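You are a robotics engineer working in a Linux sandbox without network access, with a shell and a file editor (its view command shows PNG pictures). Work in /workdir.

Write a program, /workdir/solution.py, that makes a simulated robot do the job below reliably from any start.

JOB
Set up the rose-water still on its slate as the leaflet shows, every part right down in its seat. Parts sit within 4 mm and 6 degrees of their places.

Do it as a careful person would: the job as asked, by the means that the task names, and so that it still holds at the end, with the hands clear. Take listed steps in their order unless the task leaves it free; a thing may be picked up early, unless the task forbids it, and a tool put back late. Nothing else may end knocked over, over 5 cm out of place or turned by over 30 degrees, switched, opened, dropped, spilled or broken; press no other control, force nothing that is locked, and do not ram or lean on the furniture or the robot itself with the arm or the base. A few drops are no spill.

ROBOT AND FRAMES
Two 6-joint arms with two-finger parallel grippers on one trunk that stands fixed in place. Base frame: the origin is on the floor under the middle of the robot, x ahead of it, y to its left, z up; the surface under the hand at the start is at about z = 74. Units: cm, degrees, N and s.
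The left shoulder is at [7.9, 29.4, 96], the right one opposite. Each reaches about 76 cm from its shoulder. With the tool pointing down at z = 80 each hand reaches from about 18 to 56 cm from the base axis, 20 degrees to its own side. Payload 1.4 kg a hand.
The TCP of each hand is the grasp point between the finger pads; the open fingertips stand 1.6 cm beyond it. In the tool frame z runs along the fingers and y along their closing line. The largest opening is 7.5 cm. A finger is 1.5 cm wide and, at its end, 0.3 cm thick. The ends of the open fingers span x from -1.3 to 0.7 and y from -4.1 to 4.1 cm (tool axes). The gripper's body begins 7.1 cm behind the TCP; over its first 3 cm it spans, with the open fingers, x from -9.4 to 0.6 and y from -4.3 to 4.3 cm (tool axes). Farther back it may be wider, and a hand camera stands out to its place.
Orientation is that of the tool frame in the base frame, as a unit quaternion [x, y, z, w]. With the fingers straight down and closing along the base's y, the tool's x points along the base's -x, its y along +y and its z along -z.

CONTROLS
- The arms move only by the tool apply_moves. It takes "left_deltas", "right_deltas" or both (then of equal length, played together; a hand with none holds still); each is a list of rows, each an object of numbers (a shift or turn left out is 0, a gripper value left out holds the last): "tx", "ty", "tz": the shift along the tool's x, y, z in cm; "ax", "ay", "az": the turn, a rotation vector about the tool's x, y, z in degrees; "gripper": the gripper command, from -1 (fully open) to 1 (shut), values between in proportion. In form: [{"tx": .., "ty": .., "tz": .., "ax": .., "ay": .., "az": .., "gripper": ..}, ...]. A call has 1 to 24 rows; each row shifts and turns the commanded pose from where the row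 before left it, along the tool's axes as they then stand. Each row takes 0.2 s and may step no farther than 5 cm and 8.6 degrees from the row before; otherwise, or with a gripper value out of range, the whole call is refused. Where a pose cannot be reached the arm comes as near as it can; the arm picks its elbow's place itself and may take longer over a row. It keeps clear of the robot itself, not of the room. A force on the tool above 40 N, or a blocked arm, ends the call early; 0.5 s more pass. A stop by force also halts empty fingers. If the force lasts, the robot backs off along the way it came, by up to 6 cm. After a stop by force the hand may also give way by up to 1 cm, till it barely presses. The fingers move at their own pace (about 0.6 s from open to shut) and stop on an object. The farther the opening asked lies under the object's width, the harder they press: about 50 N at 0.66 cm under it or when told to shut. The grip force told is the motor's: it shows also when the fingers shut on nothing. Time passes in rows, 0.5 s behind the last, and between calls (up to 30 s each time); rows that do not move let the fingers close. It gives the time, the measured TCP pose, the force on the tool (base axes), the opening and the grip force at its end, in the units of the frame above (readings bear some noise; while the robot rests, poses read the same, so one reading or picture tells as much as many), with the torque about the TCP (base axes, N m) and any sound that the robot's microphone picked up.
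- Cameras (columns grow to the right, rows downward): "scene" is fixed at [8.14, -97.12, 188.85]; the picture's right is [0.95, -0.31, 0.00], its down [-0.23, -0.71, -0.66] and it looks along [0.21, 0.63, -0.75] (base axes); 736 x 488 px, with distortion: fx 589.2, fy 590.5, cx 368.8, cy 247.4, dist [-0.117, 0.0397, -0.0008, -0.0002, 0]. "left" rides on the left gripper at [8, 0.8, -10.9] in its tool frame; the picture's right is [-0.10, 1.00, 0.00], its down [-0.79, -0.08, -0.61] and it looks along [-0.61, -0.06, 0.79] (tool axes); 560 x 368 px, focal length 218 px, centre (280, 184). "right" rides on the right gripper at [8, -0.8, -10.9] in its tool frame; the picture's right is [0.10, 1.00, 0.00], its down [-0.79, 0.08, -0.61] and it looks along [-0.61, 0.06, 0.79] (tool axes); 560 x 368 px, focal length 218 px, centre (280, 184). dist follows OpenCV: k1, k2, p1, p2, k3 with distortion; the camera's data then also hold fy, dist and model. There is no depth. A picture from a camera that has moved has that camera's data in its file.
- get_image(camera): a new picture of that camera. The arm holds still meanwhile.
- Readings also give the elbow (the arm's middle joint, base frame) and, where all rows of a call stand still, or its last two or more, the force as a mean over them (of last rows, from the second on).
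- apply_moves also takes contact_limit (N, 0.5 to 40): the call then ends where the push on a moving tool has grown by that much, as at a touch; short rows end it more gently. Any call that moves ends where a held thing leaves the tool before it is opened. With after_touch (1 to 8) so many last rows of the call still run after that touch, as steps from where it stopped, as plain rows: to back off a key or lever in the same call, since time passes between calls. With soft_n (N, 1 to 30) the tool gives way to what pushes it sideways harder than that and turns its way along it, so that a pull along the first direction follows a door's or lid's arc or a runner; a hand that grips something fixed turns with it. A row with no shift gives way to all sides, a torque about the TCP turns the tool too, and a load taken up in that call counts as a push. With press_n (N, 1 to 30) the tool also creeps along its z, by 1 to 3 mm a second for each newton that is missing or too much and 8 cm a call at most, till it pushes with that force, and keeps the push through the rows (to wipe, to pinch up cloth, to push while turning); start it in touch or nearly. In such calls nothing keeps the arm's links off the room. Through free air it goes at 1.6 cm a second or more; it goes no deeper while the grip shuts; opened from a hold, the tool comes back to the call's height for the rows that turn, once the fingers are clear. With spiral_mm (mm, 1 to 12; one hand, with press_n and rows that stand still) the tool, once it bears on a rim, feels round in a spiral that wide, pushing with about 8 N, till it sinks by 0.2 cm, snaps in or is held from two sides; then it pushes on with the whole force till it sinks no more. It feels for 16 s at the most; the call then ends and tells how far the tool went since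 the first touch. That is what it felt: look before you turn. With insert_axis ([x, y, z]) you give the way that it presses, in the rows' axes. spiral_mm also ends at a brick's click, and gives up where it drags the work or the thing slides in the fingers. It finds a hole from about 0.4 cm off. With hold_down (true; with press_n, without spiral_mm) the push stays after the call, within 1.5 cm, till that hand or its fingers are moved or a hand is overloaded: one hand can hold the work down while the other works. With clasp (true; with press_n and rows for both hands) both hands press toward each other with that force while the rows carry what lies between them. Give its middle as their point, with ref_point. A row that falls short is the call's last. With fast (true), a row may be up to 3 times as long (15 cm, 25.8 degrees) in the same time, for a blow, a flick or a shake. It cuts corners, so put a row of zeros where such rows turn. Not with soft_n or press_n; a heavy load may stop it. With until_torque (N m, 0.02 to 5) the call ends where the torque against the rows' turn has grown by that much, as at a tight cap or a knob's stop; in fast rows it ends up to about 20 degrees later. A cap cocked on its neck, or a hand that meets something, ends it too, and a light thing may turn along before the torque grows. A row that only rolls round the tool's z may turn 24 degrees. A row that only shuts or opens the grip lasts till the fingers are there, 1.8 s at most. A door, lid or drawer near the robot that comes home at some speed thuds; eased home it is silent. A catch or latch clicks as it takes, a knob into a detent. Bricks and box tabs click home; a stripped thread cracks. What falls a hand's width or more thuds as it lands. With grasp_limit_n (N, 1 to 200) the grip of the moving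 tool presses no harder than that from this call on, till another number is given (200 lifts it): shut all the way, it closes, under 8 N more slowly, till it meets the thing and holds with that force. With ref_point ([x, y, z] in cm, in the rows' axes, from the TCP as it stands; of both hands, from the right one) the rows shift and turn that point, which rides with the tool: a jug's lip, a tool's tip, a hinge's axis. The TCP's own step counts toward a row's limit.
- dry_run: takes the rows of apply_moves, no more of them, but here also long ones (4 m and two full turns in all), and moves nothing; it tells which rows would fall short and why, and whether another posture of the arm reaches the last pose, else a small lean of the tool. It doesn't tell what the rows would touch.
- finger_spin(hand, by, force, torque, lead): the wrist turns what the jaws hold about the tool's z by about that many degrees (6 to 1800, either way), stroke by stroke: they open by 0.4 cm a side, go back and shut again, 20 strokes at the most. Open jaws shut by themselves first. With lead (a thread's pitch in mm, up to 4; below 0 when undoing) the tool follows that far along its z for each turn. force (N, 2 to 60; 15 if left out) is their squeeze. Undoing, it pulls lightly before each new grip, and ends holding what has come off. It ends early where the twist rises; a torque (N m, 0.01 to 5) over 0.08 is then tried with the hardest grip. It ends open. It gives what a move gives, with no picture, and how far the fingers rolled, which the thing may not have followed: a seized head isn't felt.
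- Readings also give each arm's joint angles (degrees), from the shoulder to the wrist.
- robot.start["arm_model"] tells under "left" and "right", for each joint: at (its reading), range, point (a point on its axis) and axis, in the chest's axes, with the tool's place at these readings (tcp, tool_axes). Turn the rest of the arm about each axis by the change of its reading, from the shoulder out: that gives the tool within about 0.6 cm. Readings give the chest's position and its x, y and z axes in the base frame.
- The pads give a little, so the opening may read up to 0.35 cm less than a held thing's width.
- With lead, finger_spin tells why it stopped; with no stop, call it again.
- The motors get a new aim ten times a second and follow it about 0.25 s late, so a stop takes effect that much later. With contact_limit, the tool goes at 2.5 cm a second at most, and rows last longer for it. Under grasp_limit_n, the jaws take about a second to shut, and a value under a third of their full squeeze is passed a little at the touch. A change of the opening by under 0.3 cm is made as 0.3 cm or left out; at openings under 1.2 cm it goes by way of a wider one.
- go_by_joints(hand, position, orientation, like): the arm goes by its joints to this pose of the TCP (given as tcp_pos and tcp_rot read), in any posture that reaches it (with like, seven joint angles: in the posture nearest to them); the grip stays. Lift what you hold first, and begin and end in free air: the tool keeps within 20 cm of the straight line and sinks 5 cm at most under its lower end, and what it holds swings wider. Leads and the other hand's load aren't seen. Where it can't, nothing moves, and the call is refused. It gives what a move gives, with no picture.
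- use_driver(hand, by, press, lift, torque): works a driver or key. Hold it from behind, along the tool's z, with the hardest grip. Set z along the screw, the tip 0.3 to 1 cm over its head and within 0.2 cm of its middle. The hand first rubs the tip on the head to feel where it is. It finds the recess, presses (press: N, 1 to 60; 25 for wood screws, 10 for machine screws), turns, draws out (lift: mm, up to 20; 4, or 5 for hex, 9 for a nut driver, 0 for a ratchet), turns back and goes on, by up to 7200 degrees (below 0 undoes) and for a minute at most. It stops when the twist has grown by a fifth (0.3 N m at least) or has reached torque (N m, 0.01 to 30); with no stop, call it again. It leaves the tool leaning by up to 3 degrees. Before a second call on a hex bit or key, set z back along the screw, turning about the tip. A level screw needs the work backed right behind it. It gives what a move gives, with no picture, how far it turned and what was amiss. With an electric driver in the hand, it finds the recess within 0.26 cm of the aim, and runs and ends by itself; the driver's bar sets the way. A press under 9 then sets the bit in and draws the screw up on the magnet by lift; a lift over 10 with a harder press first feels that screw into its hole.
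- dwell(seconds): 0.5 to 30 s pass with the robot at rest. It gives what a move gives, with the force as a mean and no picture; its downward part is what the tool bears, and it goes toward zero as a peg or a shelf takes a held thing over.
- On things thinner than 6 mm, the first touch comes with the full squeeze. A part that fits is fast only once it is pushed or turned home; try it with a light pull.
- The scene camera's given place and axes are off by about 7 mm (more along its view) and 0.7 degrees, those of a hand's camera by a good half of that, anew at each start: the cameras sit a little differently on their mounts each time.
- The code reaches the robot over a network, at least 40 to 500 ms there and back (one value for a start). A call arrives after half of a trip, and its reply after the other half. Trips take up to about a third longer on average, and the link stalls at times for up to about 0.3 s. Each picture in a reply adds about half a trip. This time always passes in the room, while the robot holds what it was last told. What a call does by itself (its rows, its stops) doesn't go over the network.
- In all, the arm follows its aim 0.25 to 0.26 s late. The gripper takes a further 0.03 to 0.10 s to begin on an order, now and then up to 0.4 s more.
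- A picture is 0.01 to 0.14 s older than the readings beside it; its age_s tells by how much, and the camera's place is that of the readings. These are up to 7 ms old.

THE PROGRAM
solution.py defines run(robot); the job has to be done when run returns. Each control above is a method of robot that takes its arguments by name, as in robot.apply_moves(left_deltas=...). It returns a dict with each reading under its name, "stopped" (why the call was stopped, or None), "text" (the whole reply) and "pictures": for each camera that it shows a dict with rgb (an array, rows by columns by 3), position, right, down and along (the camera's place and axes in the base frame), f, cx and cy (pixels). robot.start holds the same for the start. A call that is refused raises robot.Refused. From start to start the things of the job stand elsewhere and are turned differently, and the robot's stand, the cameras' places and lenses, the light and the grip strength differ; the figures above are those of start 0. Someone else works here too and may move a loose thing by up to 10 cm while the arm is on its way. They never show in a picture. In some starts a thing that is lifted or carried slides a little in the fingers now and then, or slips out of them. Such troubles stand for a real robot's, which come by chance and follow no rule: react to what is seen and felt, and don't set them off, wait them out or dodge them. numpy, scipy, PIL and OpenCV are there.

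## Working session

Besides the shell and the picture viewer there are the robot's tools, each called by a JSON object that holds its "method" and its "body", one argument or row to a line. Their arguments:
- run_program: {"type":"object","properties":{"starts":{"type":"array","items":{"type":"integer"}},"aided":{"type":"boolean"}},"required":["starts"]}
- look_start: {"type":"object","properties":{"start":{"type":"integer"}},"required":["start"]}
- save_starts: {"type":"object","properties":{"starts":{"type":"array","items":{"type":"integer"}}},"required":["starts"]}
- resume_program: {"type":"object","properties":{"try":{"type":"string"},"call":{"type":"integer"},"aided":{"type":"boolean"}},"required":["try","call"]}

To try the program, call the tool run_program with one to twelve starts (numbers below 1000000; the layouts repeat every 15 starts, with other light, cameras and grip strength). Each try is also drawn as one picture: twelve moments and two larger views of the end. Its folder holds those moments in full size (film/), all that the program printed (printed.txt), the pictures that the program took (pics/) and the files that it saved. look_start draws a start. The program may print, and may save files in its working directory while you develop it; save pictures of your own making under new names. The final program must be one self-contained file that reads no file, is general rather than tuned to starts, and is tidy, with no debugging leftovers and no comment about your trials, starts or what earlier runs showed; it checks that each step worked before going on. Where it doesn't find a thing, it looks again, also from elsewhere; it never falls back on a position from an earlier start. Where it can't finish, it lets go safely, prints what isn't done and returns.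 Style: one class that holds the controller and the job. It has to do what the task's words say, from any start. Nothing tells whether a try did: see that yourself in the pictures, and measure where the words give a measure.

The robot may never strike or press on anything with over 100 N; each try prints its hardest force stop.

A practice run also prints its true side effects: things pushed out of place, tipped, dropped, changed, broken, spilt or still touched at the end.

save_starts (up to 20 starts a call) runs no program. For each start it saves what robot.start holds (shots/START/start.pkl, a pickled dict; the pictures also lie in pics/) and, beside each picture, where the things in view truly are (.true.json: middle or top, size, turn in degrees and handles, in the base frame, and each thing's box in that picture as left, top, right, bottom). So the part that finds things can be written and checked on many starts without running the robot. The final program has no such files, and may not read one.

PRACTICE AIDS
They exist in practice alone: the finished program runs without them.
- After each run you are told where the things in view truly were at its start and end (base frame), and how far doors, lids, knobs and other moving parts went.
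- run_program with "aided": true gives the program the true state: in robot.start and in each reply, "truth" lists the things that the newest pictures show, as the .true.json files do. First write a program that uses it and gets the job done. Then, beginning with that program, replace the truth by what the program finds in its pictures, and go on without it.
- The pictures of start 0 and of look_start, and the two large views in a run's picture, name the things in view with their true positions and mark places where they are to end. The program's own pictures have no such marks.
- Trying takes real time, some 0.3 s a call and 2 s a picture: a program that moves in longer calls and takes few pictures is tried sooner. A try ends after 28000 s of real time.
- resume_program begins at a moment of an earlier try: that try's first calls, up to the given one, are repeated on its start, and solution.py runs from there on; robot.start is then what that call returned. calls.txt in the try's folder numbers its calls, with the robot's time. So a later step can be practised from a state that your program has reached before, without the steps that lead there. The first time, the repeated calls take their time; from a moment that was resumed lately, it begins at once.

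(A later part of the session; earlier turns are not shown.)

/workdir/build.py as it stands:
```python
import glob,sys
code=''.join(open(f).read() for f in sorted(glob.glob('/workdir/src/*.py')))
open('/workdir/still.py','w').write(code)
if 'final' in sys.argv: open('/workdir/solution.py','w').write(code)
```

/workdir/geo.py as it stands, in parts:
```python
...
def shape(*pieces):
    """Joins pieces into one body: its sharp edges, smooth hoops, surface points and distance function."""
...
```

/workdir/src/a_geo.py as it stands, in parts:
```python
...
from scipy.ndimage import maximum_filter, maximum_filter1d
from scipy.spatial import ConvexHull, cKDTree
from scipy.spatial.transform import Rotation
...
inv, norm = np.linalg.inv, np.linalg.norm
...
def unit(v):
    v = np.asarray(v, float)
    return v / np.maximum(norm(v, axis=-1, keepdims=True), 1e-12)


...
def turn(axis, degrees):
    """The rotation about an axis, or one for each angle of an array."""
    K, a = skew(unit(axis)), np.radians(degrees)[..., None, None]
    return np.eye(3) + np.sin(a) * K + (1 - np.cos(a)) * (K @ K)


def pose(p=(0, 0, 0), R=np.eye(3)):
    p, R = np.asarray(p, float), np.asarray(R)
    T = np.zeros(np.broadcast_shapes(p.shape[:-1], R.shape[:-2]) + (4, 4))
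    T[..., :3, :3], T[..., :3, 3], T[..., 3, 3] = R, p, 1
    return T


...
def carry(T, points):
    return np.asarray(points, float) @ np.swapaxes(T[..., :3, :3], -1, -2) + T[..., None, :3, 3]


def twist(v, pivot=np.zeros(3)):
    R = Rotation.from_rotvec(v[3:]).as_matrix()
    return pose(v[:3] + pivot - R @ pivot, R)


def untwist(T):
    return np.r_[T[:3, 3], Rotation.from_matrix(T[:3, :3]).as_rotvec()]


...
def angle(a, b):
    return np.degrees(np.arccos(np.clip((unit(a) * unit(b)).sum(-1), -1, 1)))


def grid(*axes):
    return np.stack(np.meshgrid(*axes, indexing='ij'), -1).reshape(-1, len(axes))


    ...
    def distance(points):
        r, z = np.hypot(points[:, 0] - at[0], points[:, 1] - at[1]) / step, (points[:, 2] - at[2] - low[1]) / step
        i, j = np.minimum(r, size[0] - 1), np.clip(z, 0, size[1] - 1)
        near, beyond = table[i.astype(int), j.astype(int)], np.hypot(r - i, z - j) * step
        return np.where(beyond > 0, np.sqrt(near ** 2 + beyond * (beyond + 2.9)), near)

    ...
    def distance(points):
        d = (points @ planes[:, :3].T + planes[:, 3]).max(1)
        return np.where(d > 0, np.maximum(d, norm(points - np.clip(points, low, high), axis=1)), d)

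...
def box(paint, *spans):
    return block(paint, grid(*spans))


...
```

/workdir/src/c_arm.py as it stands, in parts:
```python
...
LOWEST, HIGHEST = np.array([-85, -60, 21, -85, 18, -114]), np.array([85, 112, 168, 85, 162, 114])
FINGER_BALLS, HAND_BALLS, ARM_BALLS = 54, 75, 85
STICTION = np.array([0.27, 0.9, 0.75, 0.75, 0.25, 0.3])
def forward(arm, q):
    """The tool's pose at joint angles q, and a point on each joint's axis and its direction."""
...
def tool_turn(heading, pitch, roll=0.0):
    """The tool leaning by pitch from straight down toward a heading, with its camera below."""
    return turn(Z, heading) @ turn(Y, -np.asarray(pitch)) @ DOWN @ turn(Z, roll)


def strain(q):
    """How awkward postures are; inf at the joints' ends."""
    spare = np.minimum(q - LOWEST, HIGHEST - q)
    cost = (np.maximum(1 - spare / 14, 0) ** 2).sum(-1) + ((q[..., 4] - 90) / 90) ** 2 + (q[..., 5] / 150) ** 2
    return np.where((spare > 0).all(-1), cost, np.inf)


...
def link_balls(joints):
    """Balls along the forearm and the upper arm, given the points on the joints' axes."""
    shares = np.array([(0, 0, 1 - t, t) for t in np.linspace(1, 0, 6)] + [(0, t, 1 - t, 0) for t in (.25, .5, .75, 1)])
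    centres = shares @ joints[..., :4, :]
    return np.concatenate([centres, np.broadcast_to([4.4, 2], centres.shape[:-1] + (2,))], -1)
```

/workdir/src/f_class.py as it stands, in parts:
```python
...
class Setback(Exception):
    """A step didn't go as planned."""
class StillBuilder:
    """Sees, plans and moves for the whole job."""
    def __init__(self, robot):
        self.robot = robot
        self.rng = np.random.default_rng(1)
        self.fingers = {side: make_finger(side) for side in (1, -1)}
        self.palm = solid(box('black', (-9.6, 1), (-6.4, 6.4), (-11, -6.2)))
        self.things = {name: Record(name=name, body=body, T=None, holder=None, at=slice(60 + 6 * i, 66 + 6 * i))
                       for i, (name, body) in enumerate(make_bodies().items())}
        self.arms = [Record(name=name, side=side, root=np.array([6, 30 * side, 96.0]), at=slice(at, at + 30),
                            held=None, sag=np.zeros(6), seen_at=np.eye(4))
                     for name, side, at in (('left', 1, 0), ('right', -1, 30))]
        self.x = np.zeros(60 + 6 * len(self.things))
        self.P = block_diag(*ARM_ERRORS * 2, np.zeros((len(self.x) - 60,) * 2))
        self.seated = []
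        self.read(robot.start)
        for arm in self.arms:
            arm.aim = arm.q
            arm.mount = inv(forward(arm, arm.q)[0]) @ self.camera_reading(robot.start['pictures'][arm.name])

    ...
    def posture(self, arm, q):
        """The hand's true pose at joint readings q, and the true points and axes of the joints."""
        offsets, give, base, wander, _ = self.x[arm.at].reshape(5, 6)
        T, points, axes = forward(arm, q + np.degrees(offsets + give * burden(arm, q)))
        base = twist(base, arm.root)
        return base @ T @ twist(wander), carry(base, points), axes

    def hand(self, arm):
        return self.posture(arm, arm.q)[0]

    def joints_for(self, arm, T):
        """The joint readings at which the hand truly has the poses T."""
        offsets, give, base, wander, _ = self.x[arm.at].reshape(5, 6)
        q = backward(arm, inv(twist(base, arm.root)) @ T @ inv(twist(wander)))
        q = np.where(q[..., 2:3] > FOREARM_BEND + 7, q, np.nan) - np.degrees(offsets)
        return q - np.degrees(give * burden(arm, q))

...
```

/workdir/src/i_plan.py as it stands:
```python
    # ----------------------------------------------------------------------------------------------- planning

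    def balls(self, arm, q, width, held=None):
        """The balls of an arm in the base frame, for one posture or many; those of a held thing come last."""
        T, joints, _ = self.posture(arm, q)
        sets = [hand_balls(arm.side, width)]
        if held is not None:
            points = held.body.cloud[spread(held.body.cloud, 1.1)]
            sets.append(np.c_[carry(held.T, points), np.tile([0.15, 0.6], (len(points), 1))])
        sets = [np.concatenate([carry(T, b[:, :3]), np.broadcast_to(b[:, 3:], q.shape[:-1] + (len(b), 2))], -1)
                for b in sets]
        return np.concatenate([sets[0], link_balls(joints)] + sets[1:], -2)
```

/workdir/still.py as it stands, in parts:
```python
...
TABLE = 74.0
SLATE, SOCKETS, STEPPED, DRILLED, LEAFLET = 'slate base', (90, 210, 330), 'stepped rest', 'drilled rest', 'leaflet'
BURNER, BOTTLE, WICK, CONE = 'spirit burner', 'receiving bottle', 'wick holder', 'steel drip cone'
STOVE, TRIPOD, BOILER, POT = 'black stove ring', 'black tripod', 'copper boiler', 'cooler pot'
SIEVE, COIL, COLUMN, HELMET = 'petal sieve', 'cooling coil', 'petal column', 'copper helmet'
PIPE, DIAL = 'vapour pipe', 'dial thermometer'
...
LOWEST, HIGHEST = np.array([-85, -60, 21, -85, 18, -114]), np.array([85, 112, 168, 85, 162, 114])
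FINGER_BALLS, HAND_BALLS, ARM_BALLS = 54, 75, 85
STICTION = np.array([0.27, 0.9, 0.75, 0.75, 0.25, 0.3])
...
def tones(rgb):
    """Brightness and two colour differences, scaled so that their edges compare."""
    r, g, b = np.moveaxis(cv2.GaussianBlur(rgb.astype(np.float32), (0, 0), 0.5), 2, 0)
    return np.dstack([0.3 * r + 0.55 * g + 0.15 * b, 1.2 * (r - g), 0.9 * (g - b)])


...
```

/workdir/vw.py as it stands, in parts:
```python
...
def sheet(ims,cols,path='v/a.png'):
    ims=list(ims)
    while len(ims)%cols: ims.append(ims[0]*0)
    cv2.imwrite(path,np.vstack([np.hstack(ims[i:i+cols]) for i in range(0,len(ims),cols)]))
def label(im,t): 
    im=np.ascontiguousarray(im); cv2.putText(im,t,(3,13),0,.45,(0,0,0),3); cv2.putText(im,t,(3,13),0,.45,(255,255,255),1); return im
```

View /workdir/v/a.png

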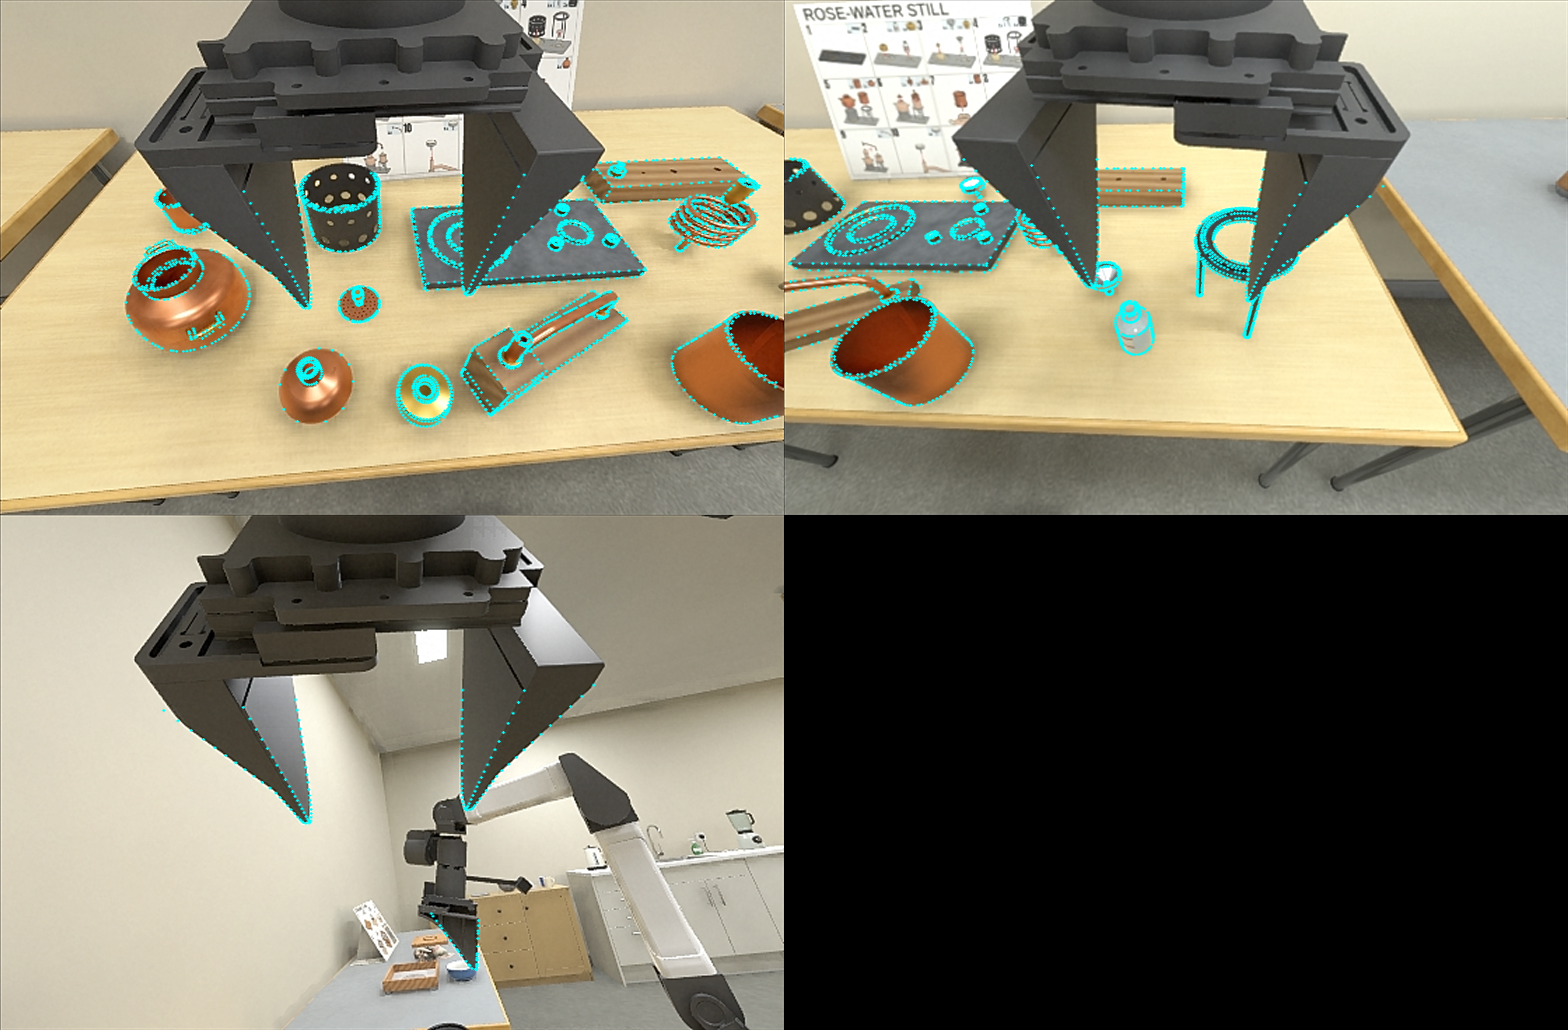

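```bash
cd /workdir && df -h . | tail -1 && ls runs/005_start0/pics | head -5 && cat > src/e_grips.py <<'E'
# --------------------------------------------------------------------------------------------- seats and grips

def step(part, base, x, z, fit, clear, turns=0):
    """A part sits at x, z on its base, enters it by fit, comes down from clear above, and has so many like turns."""
    return Record(part=part, base=base, seat=pose([x, 0, z]), fit=fit, clear=clear, turns=turns)


STEPS = {s.part: s for s in (
    step(BURNER, SLATE, -7.5, 1.6, 0.5, 3), step(BOTTLE, SLATE, 8.5, 1.6, 0.5, 3.5),
    step(WICK, BURNER, 0, 2.2, 1.0, 3.5), step(CONE, BOTTLE, 0, 4.8, 1.8, 4.3),
    step(STOVE, SLATE, -7.5, 1.6, 0.5, 7.5), step(TRIPOD, SLATE, 8.5, 1.6, 1.0, 11, turns=3),
    step(BOILER, STOVE, 0, 7.2, 0.8, 3.3, turns=2), step(POT, TRIPOD, 0, 11.3, 0.5, 3),
    step(SIEVE, BOILER, 0, 7.0, 1.8, 4.3), step(COIL, POT, 0, -1.6, 2.6, 11.5),
    step(COLUMN, BOILER, 0, 8.0, 0.8, 4), step(HELMET, COLUMN, 0, 5.0, 0.8, 3.3),
    step(PIPE, HELMET, 8, 0.6, 1.2, 3.5, turns=1), step(DIAL, PIPE, -8, 8.0, 2.1, 4.2))}

# Where a part can be held: a frame whose z runs along what is pinched, how far aside the pads meet, their gap.
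HOLDS = {
    BURNER: [(pose(1.55 * Z), 0, 5.4)], BOTTLE: [(pose(3.2 * Z), 0, 3.76), (pose(6.05 * Z), 0, 1.84)],
    WICK: [(pose(1.65 * Z), 0, 2.2)], CONE: [(pose(3.4 * Z), 0, 4)],
    STOVE: [(pose(7 * Z), side * 5.3, 0.3) for side in (1, -1)],
    TRIPOD: [(pose(11.1 * Z), side * 4.3, 1.8) for side in (1, -1)],
    BOILER: [(pose(8.2 * Z), 0, 5.9)], POT: [(pose(6.6 * Z), side * 4.05, 0.22) for side in (1, -1)],
    SIEVE: [(pose(2.25 * Z), 0, 1.2)], COIL: [(pose(10.8 * Z), 0, 1.9)],
    COLUMN: [(pose(z * Z), 0, 5.74) for z in (3.2, 4.6)], HELMET: [(pose(6.1 * Z), 0, 1.9)],
    PIPE: [(pose([-8, 0, 9.3]), 0, 1.3), (pose([8, 0, 2.7]), 0, 1.14), (pose([0, 0, 7.02], turn(Y, 103.8)), 0, 1.14)],
    DIAL: [(pose(2.6 * Z), 0, 3.5)]}
SPINS = 36


def make_grips(name):
    """The hand's poses in a part's frame, by spin and kind, with each kind's gap between the pads and its cost."""
    pitches = np.arange(-170, 181, 10) if name == PIPE else np.arange(-110, 111, 5)
    kinds = [(frame, pose(aside * Y, tool_turn(0, pitch)) @ pose(-depth * Z), gap, depth ** 2 * 0.5)
             for frame, aside, gap in HOLDS[name] for pitch in pitches for depth in (0, 0.6, 1.1)]
    frames, local, gaps, costs = map(np.array, zip(*kinds))
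    return Record(T=frames @ spin(np.arange(SPINS)[:, None] * 360 / SPINS) @ local, gap=gaps, cost=costs)


def opening(gap, spare=3.0):
    return np.minimum(gap + spare, 7.5)


def resting_poses(name, body):
    """The poses in which a part lies still on a flat top at z = 0, the upright one first."""
    if name == PIPE:
        return [pose(0.8 * Z, turn(X, side)) for side in (90, -90)]
    r, z = np.hypot(*body.cloud[:, :2].T), body.cloud[:, 2]
    outlines = np.r_[np.c_[r, z], np.c_[-r, z]].round(2)
    hull, weight = ConvexHull(outlines), np.array([0, body.skin[:, 2].mean()])
    poses = {0: np.eye(4)}
    for (a, b), (nr, nz, offset) in zip(outlines[hull.simplices], hull.equations):
        if nr > -0.01 and (weight - a) @ (b - a) > 0 and (weight - b) @ (a - b) > 0 and norm(b - a) > 1:
            tilt = np.degrees(np.arctan2(abs(nr), -nz))
            poses.setdefault(round(tilt / 6), pose(-offset * Z, turn(Y, tilt)))
    return list(poses.values())


def box_distance(points, low, high):
    return norm(points - np.clip(points, low, high), axis=-1)


def ball_distance(points, balls):
    square = (points ** 2).sum(1)[:, None] - 2 * points @ balls[:, :3].T + (balls[:, :3] ** 2).sum(1)
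    return (np.sqrt(np.maximum(square, 0)) - balls[:, 3]).min(1)


E
cat >> src/i_plan.py <<'E'
    def world(self, *without):
        """The poses of the things that stand free, but for those named."""
        return {name: t.T for name, t in self.things.items() if t.T is not None and not t.holder and name not in without}

    def free_space(self, points, world, others=None):
        """How far points are from the table, the robot's beam, the things of a world and some other balls."""
        flat = points.reshape(-1, 3)
        d = np.minimum(np.where(flat[:, 0] > 25, flat[:, 2] - TABLE, box_distance(flat, [25, -99, 0], [200, 99, TABLE])),
                       box_distance(flat, [-30, -45, 0], [15, 45, 91]))
        low, high = flat.min(0), flat.max(0)
        for name, T in world.items():
            body = self.things[name].body
            if box_distance(carry(T, [body.centre])[0], low, high) < body.radius + 9:
                local = carry(inv(T), flat)
                bound = box_distance(local, body.low, body.high)
                near = bound < np.minimum(d, 8)
                bound[near] = body.distance(local[near])
                d = np.minimum(d, bound)
        if others is not None:
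            near = box_distance(flat, others[:, :3].min(0), others[:, :3].max(0)) < 14
            d[near] = np.minimum(d[near], ball_distance(flat[near], others))
        return d.reshape(points.shape[:-1])

    def gaps(self, arm, q, width, world, held=None, others=None):
        """For postures q the gap round each ball of the arm, and the balls."""
        balls = self.balls(arm, q, width, held)
        gaps = self.free_space(balls[..., :3], world, others) - balls[..., 3]
        for link in (ARM_BALLS - 4, ARM_BALLS - 3):
            own = norm(balls[..., :3] - balls[..., link, None, :3], axis=-1) - balls[..., 3] - 4
            own[..., HAND_BALLS:ARM_BALLS] = np.inf
            gaps = np.minimum(gaps, own)
        return gaps, balls

    def other_balls(self, arm):
        other = self.other(arm)
        return self.balls(other, other.q, other.width, other.held)[np.r_[0:FINGER_BALLS:5, FINGER_BALLS:ARM_BALLS]]

    def tightness(self, arm, T, width, world):
        """The cost of putting the hand at the poses T with these openings; inf where it can't go."""
        q = self.joints_for(arm, T)
        cost = np.where(np.isfinite(strain(q)), 0.0, np.inf)
        for w in np.unique(width):
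            some = np.isfinite(cost) & (width == w)
            if some.any():
                gaps, balls = self.gaps(arm, q[some], w, world)
                worst = (gaps / balls[..., 4]).min(-1)
                cost[some] = np.where(worst > 0.2, 5 * np.maximum(1 - worst, 0) ** 2 + np.maximum(1 - worst / 3, 0), np.inf)
        return cost

    def reach_costs(self, arm, name, T, rise):
        """The cost of each grip on a part at T for the arm's joints alone, there and so much higher."""
        grips = self.things[name].grips
        hands = T @ grips.T
        cost = np.full(hands.shape[:2], np.inf)
        some = (hands[..., 2, 2] < 0.3) & ((hands[..., :2, 2] * (hands[..., :2, 3] - arm.root[:2])).sum(-1) > -15)
        cost[some] = sum(strain(self.joints_for(arm, pose(h * Z) @ hands[some])) for h in (0, rise)) / 2
        return cost + ((angle(hands[..., :3, 2], -Z) - 38) / 45) ** 2 + grips.cost / 2

    def grip_costs(self, arm, name, T, rise, world, wanted=True):
        """The full cost of each grip on a part at T, and the way by which the open hand comes and goes."""
        grips = self.things[name].grips
        cost = np.where(wanted, self.reach_costs(arm, name, T, rise), np.inf)
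        ways = np.zeros(cost.shape + (3,))
        width = np.broadcast_to(opening(grips.gap), cost.shape)
        hands, without, within = T @ grips.T, {k: v for k, v in world.items() if k != name}, {**world, name: T}
        for lift, things in ((0, within), (rise / 2, without), (rise, without)):
            some = np.isfinite(cost)
            cost[some] += self.tightness(arm, pose(lift * Z) @ hands[some], width[some], things) * (0.3 if lift else 1)
        some = np.isfinite(cost)
        options = np.array([unit(up * Z - back * hands[some][:, :3, 2]) for up, back in ((0, 1), (1, 1.001), (1, 0))])
        tight = np.array([np.max([self.tightness(arm, pose(far * way) @ hands[some], width[some], within) * share
                                  for far, share in ((1, 1), (2.5, 1), (APPROACH, 2))], axis=0) for way in options])
        cost[some] += tight.min(0) / 2
        ways[some] = options[tight.argmin(0), np.arange(some.sum())]
        return cost, ways

    def fold(self, name, cost):
        """The least of the costs of grips that are alike by the part's symmetry."""
        return cost.reshape(STEPS[name].turns or SPINS, -1, cost.shape[1]).min(0)

    def transfer(self, name, source, target, world, arms=None):
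        """The best way to carry a part in one grip between two places, each a pose and the rise needed there."""
        best, copies = None, STEPS[name].turns or SPINS
        for arm in arms or self.arms:
            usable = np.isfinite(sum(self.fold(name, self.reach_costs(arm, name, *end)) for end in (source, target)))
            ends = []
            for end in (source, target):
                ends.append(self.grip_costs(arm, name, *end, world, np.tile(usable, (copies, 1))))
                usable = usable & np.isfinite(self.fold(name, ends[-1][0]))
            total = sum(self.fold(name, cost) for cost, _ in ends)
            if total.min() < (best.cost if best else np.inf):
                turn_, kind = np.unravel_index(total.argmin(), total.shape)
                like = np.arange(turn_, SPINS, len(total))
                take, give = (like[cost[like, kind].argmin()] for cost, _ in ends)
                grips = self.things[name].grips
                best = Record(arm=arm, cost=total.min(), grip=grips.T[take, kind], gap=grips.gap[kind],
                              way=ends[0][1][take, kind], rise=source[1], target=target[0], clear=target[1],
                              spin=spin((give - take) * 360 / SPINS), exit=ends[1][1][give, kind])
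        return best

    def route(self, arm, goal):
        """Postures, one for each row, that take the arm to the goal clear of everything; None if there are none."""
        world, others = self.world(), self.other_balls(arm)
        nodes = [arm.q, goal]
        for T in self.posture(arm, np.array(nodes))[0]:
            inward = unit((arm.root - T[:3, 3]) * [1, 1, 0])
            shifts = grid([0, 4, 9, 16, 26], [0, 7, 15, 25])[1:] @ [Z, inward]
            nodes += list(self.joints_for(arm, pose(np.vstack([shifts, -7 * T[:3, 2], -14 * T[:3, 2]])) @ T))
            nodes += list(self.joints_for(arm, np.array([
                pose(arm.root + turn(Z, a) @ [r, 0, z], tool_turn(a, angle(T[:3, 2], -Z)))
                for a in (-35, 0, 35) for r, z in ((27, 2), (36, 16))])))
        nodes = np.array([q for i, q in enumerate(nodes) if i < 2 or np.isfinite(strain(q))])
        gaps, balls = self.gaps(arm, nodes, arm.width, world, arm.held, others)
        room = gaps.min(1)
        keep = (room > 1) | (np.arange(len(nodes)) < 2)
        nodes, marks = nodes[keep], balls[keep][:, [0, HAND_BALLS - 3, HAND_BALLS], :3]
        lengths = norm(marks[:, None] - marks, axis=-1).max(-1) + 0.1 * abs(nodes[:, None] - nodes).max(-1)
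        costs, tried = lengths * 1.4 + 3, {}
        for attempt in range(150):
            if attempt == 45:
                costs = np.array([[c if (i, j) in tried else 4 * c for j, c in enumerate(row)] for i, row in enumerate(costs)])
            before = dijkstra(np.where(np.isfinite(costs), costs, 0), indices=0, return_predecessors=True)[1]
            chain = [1]
            while chain[0] > 0:
                chain.insert(0, before[chain[0]])
            if chain[0] < 0:
                return None
            legs = list(zip(chain, chain[1:]))
            if all(leg in tried for leg in legs):
                return self.pace(arm, *map(np.concatenate, zip(*[tried[leg] for leg in legs])))
            for i, j in set(legs) - set(tried):
                t = np.linspace(0, 1, int(lengths[i, j] / 1.2) + 3)
                path = nodes[i] + t[:, None] * (nodes[j] - nodes[i])
                gaps, balls = self.gaps(arm, path, arm.width, world, arm.held, others)
                gap, least = gaps.min(1), np.ones(len(t))
                for end, away in ((0, t), (1, 1 - t)):
                    if end in (i, j):
                        least = np.minimum(least, room[end] - 0.15 + 0.06 * away * lengths[i, j])
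                low = (balls[..., 2] - balls[..., 3]).min(1) < TABLE + 14
                toll = 1 + 12 * np.maximum(1 - gap / 4, 0) ** 2 + 0.6 * low
                costs[i, j] = lengths[i, j] * toll.mean() + 3 if (gap >= least).all() else np.inf
                tried[i, j] = path, gap
        return None

    def pace(self, arm, path, gap):
        """Spaces postures along a path for rows: slow where room is short and toward both ends."""
        T = forward(arm, path)[0]
        shift = norm(np.diff(T[:, :3, 3], axis=0), axis=1)
        swing = np.degrees(Rotation.from_matrix((inv(T[:-1]) @ T[1:])[:, :3, :3]).magnitude())
        run = np.cumsum(np.maximum(shift, swing * 0.55))
        speed = np.clip(np.minimum(0.8 * gap[1:], 0.9 + 0.35 * np.minimum(run, run[-1] - run)), 0.8, 3.2)
        rows = np.r_[0, np.cumsum(np.diff(run, prepend=0) / speed + 1e-6)]
        at = np.linspace(0, rows[-1], int(rows[-1]) + 2)[1:]
        return np.array([np.interp(at, rows, q) for q in path.T]).T

    def viewpoints(self, arm, target, elevations, world, others, across=None):
        """Postures from which the camera has a free look at a point, best first; best across the given direction."""
        heading, elevation, far, aside = grid(np.arange(-120, 121, 12), elevations, [21, 26, 32, 40], [-25, 0, 25]).T
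        R = tool_turn(heading + aside, 90 - elevation - 15)
        rays = tool_turn(heading, 90 - elevation)[..., 2]
        eyes = target - far[:, None] * rays
        q = self.joints_for(arm, pose(eyes - R @ arm.mount[:3, 3], R))
        cost = strain(q) + far / 12 + abs(aside) / 100 + abs(elevation - elevations[0]) / 40
        if across is not None:
            cost += 3 * (unit(rays[:, :2]) @ unit(across[:2])) ** 2
        some = np.argsort(cost)[:min(np.isfinite(cost).sum(), 260)]
        q, cost = q[some], cost[some]
        room = self.gaps(arm, q, 0.5, world, others=others)[0].min(1)
        line = target + np.linspace(0.14, 1, 14)[:, None] * (eyes[some, None] - target)
        beside = {name: T for name, T in world.items() if norm(T[:2, 3] - target[:2]) > 2}
        sight = self.free_space(line, beside, others).min(1)
        cost += np.where(room > 2.5, np.maximum(5 - room, 0) / 2, np.inf) + 1.2 * np.maximum(2 - sight, 0)
        return q[np.argsort(cost)[:np.isfinite(cost).sum()]]

E
cat > src/j_move.py <<'E'
    # ------------------------------------------------------------------------------------------------- moving

    def send(self, arm, rows, **options):
        reply = self.read(self.robot.apply_moves(**{arm.name + '_deltas': rows}, **options))
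        if reply['stopped']:
            arm.aim = arm.q - arm.sag
        return reply

    def follow(self, arm, path, free=True):
        """Takes the arm through postures. Each joint is aimed ahead by what its friction and sag keep it behind."""
        aims, lag = [arm.aim], arm.q - arm.aim
        for move, q in zip(np.diff(np.vstack([arm.q, path]), axis=0), path):
            lag = lag + (arm.sag - np.sign(move) * STICTION - lag) * np.minimum(abs(move) / 0.1, 1)
            T = forward(arm, np.array([aims[-1], q - lag]))[0]
            size = untwist(inv(T[0]) @ T[1])
            count = int(max(norm(size[:3]) / 4.5, np.degrees(norm(size[3:])) / 8)) + 1
            aims += list(np.linspace(aims[-1], q - lag, count + 1)[1:])
        T = forward(arm, np.array(aims))[0]
        steps = [untwist(move) for move in inv(T[:-1]) @ T[1:]]
        rows = [dict(zip(('tx', 'ty', 'tz', 'ax', 'ay', 'az'), np.r_[s[:3], np.degrees(s[3:])].tolist())) for s in steps]
        for first in range(0, len(rows), 24):
            arm.aim = aims[min(first + 24, len(rows))]
            stopped = self.send(arm, rows[first:first + 24])['stopped']
            if stopped:
                raise Setback(f'the {arm.name} arm was stopped: {stopped}')
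        if free:
            arm.sag = np.clip(arm.sag + arm.q - path[-1], -4, 4)

    def glide(self, arm, T, speed=0.7, free=True):
        """Takes the hand straight to the pose T, by so many cm a row."""
        start = self.hand(arm)
        move = untwist(inv(start) @ T)
        count = int(max(norm(move[:3]), 14 * norm(move[3:])) / speed) + 2
        shares = 1 - (1 - np.arange(1, count + 1) / count) ** 1.3
        path = self.joints_for(arm, np.array([start @ twist(move * share) for share in shares]))
        if not (abs(path - (LOWEST + HIGHEST) / 2) < (HIGHEST - LOWEST) / 2 + 3).all():
            raise Setback(f'the {arm.name} hand can\'t reach there')
        self.follow(arm, path, free)

    def travel(self, arm, goal):
        path = self.route(arm, goal)
        if path is None:
            raise Setback(f'no clear way for the {arm.name} arm')
        self.follow(arm, path)

    def open_to(self, arm, width):
        if abs(arm.width - width) > 0.3:
            self.send(arm, [{'gripper': float(1 - width / 3.75)}])

    def around_root(self, arm, heading, far, height, pitch, aim=None):
        """The posture with the hand so far out toward a heading, which counts outward from straight ahead."""
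        p = arm.root + turn(Z, arm.side * heading) @ [far, 0, height - arm.root[2]]
        return self.joints_for(arm, pose(p, tool_turn(arm.side * (heading if aim is None else aim), pitch)))

    def park(self, arm):
        self.travel(arm, self.around_root(arm, 25, 25, 104, 10))

E
python3 - <<'E'
s=open('/workdir/src/a_geo.py').read()
s=s.replace("from scipy.spatial import","from scipy.sparse.csgraph import dijkstra\nfrom scipy.spatial import")
open('/workdir/src/a_geo.py','w').write(s)
s=open('/workdir/src/e_grips.py').read()
s=s.replace("SPINS = 36","SPINS, APPROACH = 36, 5.5")
open('/workdir/src/e_grips.py','w').write(s)
s=open('/workdir/src/f_class.py').read()
s=s.replace("        self.arms = [","        for name in STEPS:\n            self.things[name].grips = make_grips(name)\n        self.arms = [")
open('/workdir/src/f_class.py','w').write(s)
E
python3 build.py
cat > devrun.py <<'E'
"dev wrapper: logs looks and calls"
from dev import *
import os
class Dev(StillBuilder):
    def __init__(s,robot):
        s.nshot=0; s.t=0; s.calls=[]; s.truth={}; super().__init__(robot); os.makedirs('snap',exist_ok=True)
    def read(s,reply):
        s.t=reply.get('time_s',0); s.last=reply; return super().read(reply)
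    def state(s):
        return dict(x=s.x.copy(),P=s.P.copy(),seated=list(s.seated),things={n:(t.T,t.holder and t.holder.name) for n,t in s.things.items()},
          arms={a.name:{k:v for k,v in vars(a).items() if k!='held'} for a in s.arms})
    def restore(s,d):
        s.x=d['x'].copy(); s.P=d['P'].astype(float); s.seated=list(d['seated']); A={a.name:a for a in s.arms}
        for a in s.arms: vars(a).update(d['arms'][a.name]); a.held=None
        for n,(T,h) in d['things'].items():
            t=s.things[n]; t.T=T; t.holder=A.get(h)
            if h: A[h].held=t
    def shoot(s,arm):
        g=s.robot.get_image; box=[]
        class Spy:
            def get_image(_,**k): box.append(g(**k)); return box[0]
        r=s.robot; s.robot=Spy()
        try: v=super().shoot(arm)
        finally: s.robot=r
        for o in box[0].get('truth',[]): s.truth[o['name']]=o
        s.nshot+=1; v.n=s.nshot
        d={k:x for k,x in vars(v).items() if k not in('arm','tones','maps','rgb')}; d['arm']=arm.name
        pickle.dump(dict(view=d,state=s.state(),truth=box[0].get('truth'),t=s.t,jpg=cv2.imencode('.png',v.rgb)[1]),open('snap/%03d.pkl'%v.n,'wb'))
        return v
    def load(s,run,n,restore=True):
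        d=pickle.load(open('%s/snap/%03d.pkl'%(run,n),'rb'))
        if restore: s.restore(d['state'])
        v=Record(**d['view']); v.arm=s.arms[v.arm=='right']; v.rgb=cv2.imdecode(d['jpg'],1); v.tones=tones(v.rgb); v.maps={}; v.truth=d['truth']; return v
class Null:
    def __init__(s,start=0): s.start=pickle.load(open(f'/workdir/shots/{start}/start.pkl','rb'))
def offline(start=0,cls=Dev):
    J=cls.__new__(cls); J.nshot=0; J.t=0; J.calls=[]; J.truth={}; StillBuilder.__init__(J,Null(start)); return J
E
cat > solution.py <<'E'
import sys; sys.path.insert(0,'/workdir')
from devrun import *
SURVEY=[(-5,26,106,0,None),(-48,30,105,12,None),(-28,36,104,35,None),(-25,40,104,25,45),(2,40,105,32,None),(30,42,104,28,-45),(28,28,106,10,None)]
def run(robot):
    J=Dev(robot)
    for arm in J.arms:
        J.shoot(arm); J.open_to(arm,.4)
    J.park(J.arms[1])
    for arm in J.arms:
        for p in SURVEY:
            q=J.around_root(arm,*p); t=time.time(); path=J.route(arm,q); t=time.time()-t
            J.follow(arm,path); J.shoot(arm)
            print(arm.name[0],len(path),'%.1f t%.0f'%(t,J.t),arm.q-q,arm.sag)
E
cat > t11.py <<'E'
from devrun import *
exec(open('solution.py').read().split('def run')[0])
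J=offline(0)
for n in STEPS: print(n,[(round(angle(T[:3,2],Z)),round(T[2,3],2)) for T in resting_poses(n,J.things[n].body)])
for p in SURVEY:
    a=J.arms[0]; q=J.around_root(a,*p); t=time.time(); path=J.route(a,q); print(q,strain(q),len(path),time.time()-t); a.q=q
E
python3 t11.py
```

```text
/dev/vda        252G  1.5G   80G   2% /
000_left.json
000_left.png
000_right.json
000_right.png
000_scene.json
spirit burner [(0, np.float64(0.0)), (90, np.float64(2.7)), (180, np.float64(3.2))]
receiving bottle [(0, np.float64(0.0)), (180, np.float64(6.6)), (90, np.float64(1.88))]
wick holder [(0, np.float64(0.0)), (66, np.float64(0.59)), (126, np.float64(1.98))]
steel drip cone [(0, np.float64(0.0)), (63, np.float64(0.4)), (180, np.float64(3.8))]
black stove ring [(0, np.float64(0.0)), (89, np.float64(5.38)), (180, np.float64(8.0))]
black tripod [(0, np.float64(0.0)), (89, np.float64(5.02)), (180, np.float64(11.8))]
copper boiler [(0, np.float64(0.0)), (63, np.float64(4.76)), (180, np.float64(8.8))]
cooler pot [(0, np.float64(0.0)), (89, np.float64(4.12)), (180, np.float64(7.6))]
petal sieve [(0, np.float64(0.0)), (180, np.float64(2.8)), (129, np.float64(2.17))]
cooling coil [(0, np.float64(0.0)), (89, np.float64(3.61)), (48, np.float64(0.32)), (180, np.float64(11.8)), (125, np.float64(7.53))]
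petal column [(0, np.float64(0.0)), (180, np.float64(5.8)), (91, np.float64(3.07))]
copper helmet [(0, np.float64(0.0)), (180, np.float64(6.8)), (125, np.float64(4.69)), (70, np.float64(2.6))]
vapour pipe [(90, np.float64(0.8)), (90, np.float64(0.8))]
dial thermometer [(0, np.float64(0.0)), (54, np.float64(0.16)), (180, np.float64(3.1))]Traceback (most recent call last):
  File "/workdir/t11.py", line 6, in <module>
    a=J.arms[0]; q=J.around_root(a,*p); t=time.time(); path=J.route(a,q); print(q,strain(q),len(path),time.time()-t); a.q=q
                                                                                            ~~~^^^^^^
TypeError: object of type 'NoneType' has no len()
```

```bash
cd /workdir && cat > t11.py <<'E'
from devrun import *
exec(open('solution.py').read().split('def run')[0])
J=offline(0); a=J.arms[0]
for p in [None]+SURVEY:
    q=a.q if p is None else J.around_root(a,*p); g,b=J.gaps(a,q,.4,{},None,J.other_balls(a)); print(q,strain(q),g.min(),g.argmin(),len(g))
E
python3 t11.py
```

```text
[16.03 13.29 91.83 75.92 89.46 15.91] 0.13500493121866305 0.5999999999999996 84 85
[ 5.    9.8  75.43 94.77 90.   -0.  ] inf 0.5999999999999996 84 85
[48.    6.84 80.31 80.85 90.    0.  ] 0.494884201281815 0.5999999999999996 84 85
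[28.   -2.39 97.4  49.99 90.   -0.  ] 3.389388183314616e-34 0.5999999999999996 84 85
[ 29.18  28.51  54.16  90.09 113.99  72.64] inf 0.5999999999999996 84 85
[-2.    9.66 81.06 57.28 90.    0.  ] 7.684438236701881e-35 0.5999999999999996 84 85
[-35.27  36.71  41.3   96.86  62.44 -79.01] inf 0.5999999999999996 84 85
[-28.     4.98  79.97  85.04  90.     0.  ] inf 0.5999999999999996 84 85
```

```bash
cd /workdir && sed -i 's/for t in (.25, .5, .75, 1)\])/for t in (.25, .5, .75)])/; s/= 54, 75, 85/= 54, 75, 84/' src/c_arm.py && sed -i 's/for link in (ARM_BALLS - 4, ARM_BALLS - 3)/for link in (ARM_BALLS - 3, ARM_BALLS - 2, ARM_BALLS - 1)/' src/i_plan.py && sed -i 's/self.around_root(arm, 25, 25, 104, 10)/self.around_root(arm, 25, 26, 101, 15)/' src/j_move.py && python3 build.py && sed -i 's/^SURVEY=.*/SURVEY=[(-5,25,101,5,None),(-48,30,103,14,None),(-28,36,105,35,None),(-25,38,99,32,35),(2,42,106,34,None),(30,39,99,34,-38),(28,28,103,14,None)]/' solution.py && python3 t11.py
```

```text
[16.03 13.29 91.83 75.92 89.46 15.91] 0.13500493121866305 7.0233231126237055 83 84
[ 5.    0.53 96.57 77.9  90.   -0.  ] 0.24268907157818415 7.1997159647339455 83 84
[48.    3.8  88.43 73.77 90.    0.  ] 0.03910705326187559 7.1854750748563045 83 84
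[28.   -2.01 94.73 52.28 90.   -0.  ] 3.389388183314616e-34 7.195922683052265 83 84
[ 32.06  14.89  86.33  65.09 119.21  63.48] 0.2844309227376021 6.978338872446789 83 84
[-2.   12.89 75.58 57.53 90.    0.  ] 4.781716568473264e-35 7.0337685495794116 83 84
[-38.07  19.71  80.18  70.89  57.13 -73.35] 0.3725090059270214 6.813367586717254 83 84
[-28.    -0.57  92.93  73.64  90.     0.  ] 0.035475799012940255 7.1996774283061935 83 84
```

{"method": "run_program", "body": {
  "starts": [2,5],
  "aided": true
}}

```text
start 2: the program ran to its end; ended at 53 s after 33 calls; force stops 0; side effects: none; picture: runs/008_start2/film.png
truly, at the start (base frame, cm): spirit burner middle [37.9, 6.1, 75.6], turned -25.0 degrees; wick holder middle [66.8, -32.0, 77.9], turned -90.0 degrees; black stove ring middle [67.0, 13.6, 78.0], turned -14.0 degrees; copper boiler middle [41.1, 33.5, 78.4], turned 150.0 degrees; petal sieve middle [50.7, 13.7, 75.4], turned 89.0 degrees; petal column middle [59.1, 30.0, 76.9], turned -16.0 degrees; copper helmet middle [39.4, 15.5, 77.4], turned -81.0 degrees; receiving bottle middle [39.2, -31.1, 77.3], turned 178.0 degrees; steel drip cone middle [73.1, -25.1, 75.9], turned -27.0 degrees; black tripod middle [46.2, -49.0, 79.9], turned -87.0 degrees; cooler pot middle [50.3, -34.1, 77.8], turned 53.0 degrees; cooling coil middle [58.9, -60.7, 79.9], turned -142.0 degrees; vapour pipe middle [40.5, -9.7, 79.7], turned -104.0 degrees; dial thermometer middle [62.0, -48.7, 75.0], turned 127.0 degrees
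truly, at the end (base frame, cm): spirit burner middle [37.9, 6.1, 75.6], turned -25.0 degrees; wick holder middle [66.8, -32.0, 77.9], turned -90.0 degrees; black stove ring middle [67.0, 13.6, 78.0], turned -14.0 degrees; copper boiler middle [41.1, 33.5, 78.4], turned 150.0 degrees; petal sieve middle [50.7, 13.7, 75.4], turned 89.0 degrees; petal column middle [59.1, 30.0, 76.9], turned -16.0 degrees; copper helmet middle [39.4, 15.5, 77.4], turned -81.0 degrees; receiving bottle middle [39.2, -31.1, 77.3], turned 178.0 degrees; steel drip cone middle [73.1, -25.1, 75.9], turned -27.0 degrees; black tripod middle [46.2, -49.0, 79.9], turned -87.0 degrees; cooler pot middle [50.3, -34.1, 77.8], turned 53.0 degrees; cooling coil middle [58.9, -60.7, 79.9], turned -142.0 degrees; vapour pipe middle [40.5, -9.7, 79.7], turned -104.0 degrees; dial thermometer middle [62.0, -48.7, 75.0], turned 127.0 degrees
l 9 0.0 t9 [-0.06 -0.33  0.45 -0.14 -0.22 -0.02] [-0.07 -0.27  0.44 -0.11 -0.25  0.01]
l 11 0.0 t12 [-0.15  1.3  -1.26 -0.13  0.03  0.01] [-0.18  0.78 -0.54 -0.18 -0.04  0.22]
l 9 0.0 t15 [ 0.32 -0.86  0.14  0.35  0.31  0.6 ] [ 0.1  -0.22 -0.15  0.01  0.2   0.85]
l 15 0.0 t19 [ 0.18  0.57  0.15  0.35 -0.38 -0.78] [ 0.03  0.45 -0.02  0.03 -0.41 -0.15]
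l 10 0.0 t22 [ 0.19 -0.75 -0.01 -0.36  0.97  0.3 ] [ 0.23 -0.15 -0.2  -0.24  0.6   0.26]
l 11 0.0 t25 [-0.21  0.87  0.37  0.47 -0.3  -0.16] [-0.08  0.53  0.51 -0.06  0.25  0.18]
l 16 0.0 t29 [ 0.07 -0.91 -0.33  0.65 -0.41 -0.2 ] [ 0.1  -0.11 -0.06  0.68 -0.14  0.17]
r 9 0.0 t32 [-0.63  0.4  -0.13  0.38 -0.09  0.18] [-0.28  0.13  0.35 -0.01 -0.07  0.31]
r 11 0.0 t35 [ 0.17  0.24 -0.25 -0.7  -0.04 -0.44] [-0.04  0.31  0.19 -0.73 -0.09 -0.15]
r 9 0.0 t38 [-0.   -0.36 -0.35  0.81  0.38  0.28] [ 0.09 -0.25  0.03  0.03  0.38  0.18]
r 15 0.0 t42 [-0.06  0.62 -0.42  0.31 -0.63 -0.34] [ 0.01  0.11 -0.    0.05 -0.37 -0.3 ]
r 10 0.0 t45 [ 0.06 -0.24 -0.73 -0.47  0.58  0.29] [ 0.18 -0.32 -0.28 -0.51  0.36  0.05]
r 11 0.0 t48 [0.2  0.67 0.21 0.9  0.17 0.66] [0.34 0.14 0.23 0.31 0.61 0.52]
r 16 0.0 t52 [-0.52 -0.72  0.56 -0.1  -0.84 -0.73] [-0.17 -0.6   0.84  0.17 -0.27 -0.23]

start 5: the program ran to its end; ended at 62 s after 33 calls; force stops 0; side effects: none; picture: runs/008_start5/film.png
truly, at the start (base frame, cm): spirit burner middle [33.0, 28.2, 75.6], turned -164.0 degrees; wick holder middle [61.8, -32.0, 77.9], turned -90.0 degrees; black stove ring middle [60.4, 14.3, 78.0], turned -122.0 degrees; copper boiler middle [55.1, 41.1, 78.4], turned -120.0 degrees; petal sieve middle [33.0, 7.2, 75.4], turned -18.0 degrees; petal column middle [68.9, -6.4, 76.9], turned 148.0 degrees; copper helmet middle [42.7, 24.2, 77.4], turned 64.0 degrees; receiving bottle middle [35.9, -48.0, 77.3], turned -149.0 degrees; steel drip cone middle [54.0, -29.9, 75.9], turned 106.0 degrees; black tripod middle [49.3, -44.9, 79.9], turned 41.0 degrees; cooler pot middle [34.5, -32.2, 77.8], turned -82.0 degrees; cooling coil middle [72.4, -41.7, 79.9], turned -94.0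 degrees; vapour pipe middle [36.6, -14.6, 79.7], turned -107.0 degrees; dial thermometer middle [69.6, -32.5, 75.5], turned 68.0 degrees; stepped rest middle [36.6, -14.6, 77.4], turned -107.0 degrees; drilled rest middle [61.8, -41.8, 75.7], turned -90.0 degrees
truly, at the end (base frame, cm): spirit burner middle [33.0, 28.2, 75.6], turned -164.0 degrees; wick holder middle [61.8, -32.0, 77.9], turned -90.0 degrees; black stove ring middle [60.4, 14.3, 78.0], turned -122.0 degrees; copper boiler middle [55.1, 41.1, 78.4], turned -120.0 degrees; petal sieve middle [33.0, 7.2, 75.4], turned -18.0 degrees; petal column middle [68.9, -6.4, 76.9], turned 148.0 degrees; copper helmet middle [42.7, 24.2, 77.4], turned 64.0 degrees; receiving bottle middle [35.9, -48.0, 77.3], turned -149.0 degrees; steel drip cone middle [54.0, -29.9, 75.9], turned 106.0 degrees; black tripod middle [49.3, -44.9, 79.9], turned 41.0 degrees; cooler pot middle [34.5, -32.2, 77.8], turned -82.0 degrees; cooling coil middle [72.4, -41.7, 79.9], turned -94.0 degrees; vapour pipe middle [36.6, -14.6, 79.7], turned -107.0 degrees; dial thermometer middle [69.6, -32.5, 75.5], turned 68.0 degrees; drilled rest middle [61.8, -41.8, 75.7], turned -90.0 degrees; stepped rest middle [36.6, -14.6, 77.4], turned -107.0 degrees
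l 8 0.0 t10 [-0.24 -0.58  0.48  0.37  0.1  -0.11] [-0.22 -0.41  0.34  0.49  0.07 -0.16]
l 11 0.0 t14 [ 0.19  0.5   0.18 -1.07 -0.38  0.31] [ 0.14 -0.06  0.61 -0.59 -0.32  0.29]
l 9 0.0 t17 [-0.16 -0.01 -0.26  0.01  0.43 -0.43] [ 0.11 -0.09  0.17 -0.25  0.07 -0.03]
l 15 0.0 t22 [ 0.07  0.19 -0.15  0.44 -0.32 -0.22] [-0.09  0.32 -0.41  0.43 -0.36 -0.46]
l 10 0.0 t25 [ 0.35 -0.16 -0.16 -0.44  0.85  0.58] [ 0.28  0.36 -1.    0.28  0.49  0.05]
l 11 0.0 t29 [-0.17  0.19  1.34 -0.34 -0.08  0.14] [0.09 0.4  0.37 0.13 0.46 0.2 ]
l 16 0.0 t34 [-0.07 -0.79 -0.05  0.17 -0.74 -0.47] [ 0.11 -0.03 -0.21  0.48 -0.18 -0.29]
r 9 0.0 t37 [-0.    0.87 -0.49  0.8  -0.4   0.52] [-0.12  0.35 -0.22  0.62 -0.19  0.48]
r 11 0.0 t41 [-0.05  0.39 -0.34 -0.69  0.34 -0.72] [-0.13  0.63 -0.54 -0.01  0.1  -0.15]
r 9 0.0 t44 [ 0.24 -0.6   0.59 -0.01  0.09  0.11] [ 0.32 -0.14  0.15  0.02  0.29  0.08]
r 15 0.0 t49 [-0.4   0.56 -0.14 -0.1  -0.61 -0.42] [ 0.02  0.5  -0.22  0.19 -0.23 -0.24]
r 10 0.0 t52 [ 0.04 -0.71  0.27 -0.81  0.53  0.36] [ 0.05 -0.4   0.21 -0.62  0.34  0.13]
r 11 0.0 t56 [ 0.28  0.74 -0.09  0.85  0.08  0.33] [0.21 0.26 0.16 0.35 0.33 0.27]
r 16 0.0 t61 [-0.13 -0.66  0.24  0.2  -0.41 -0.24] [ 0.09 -0.43  0.33  0.61  0.04  0.06]
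```

```bash
cd /workdir && cat > t12.py <<'E'
from devrun import *
J=offline(0); ims=[]
for n in range(3,17):
    v=J.load(sys.argv[1],n); ims.append(vw.label(cv2.resize(v.rgb[::-1,::-1,::-1],(420,276),interpolation=cv2.INTER_AREA),str(n)))
vw.sheet(ims,4)
E
python3 t12.py runs/008_start5
```

```text
(no output)
```

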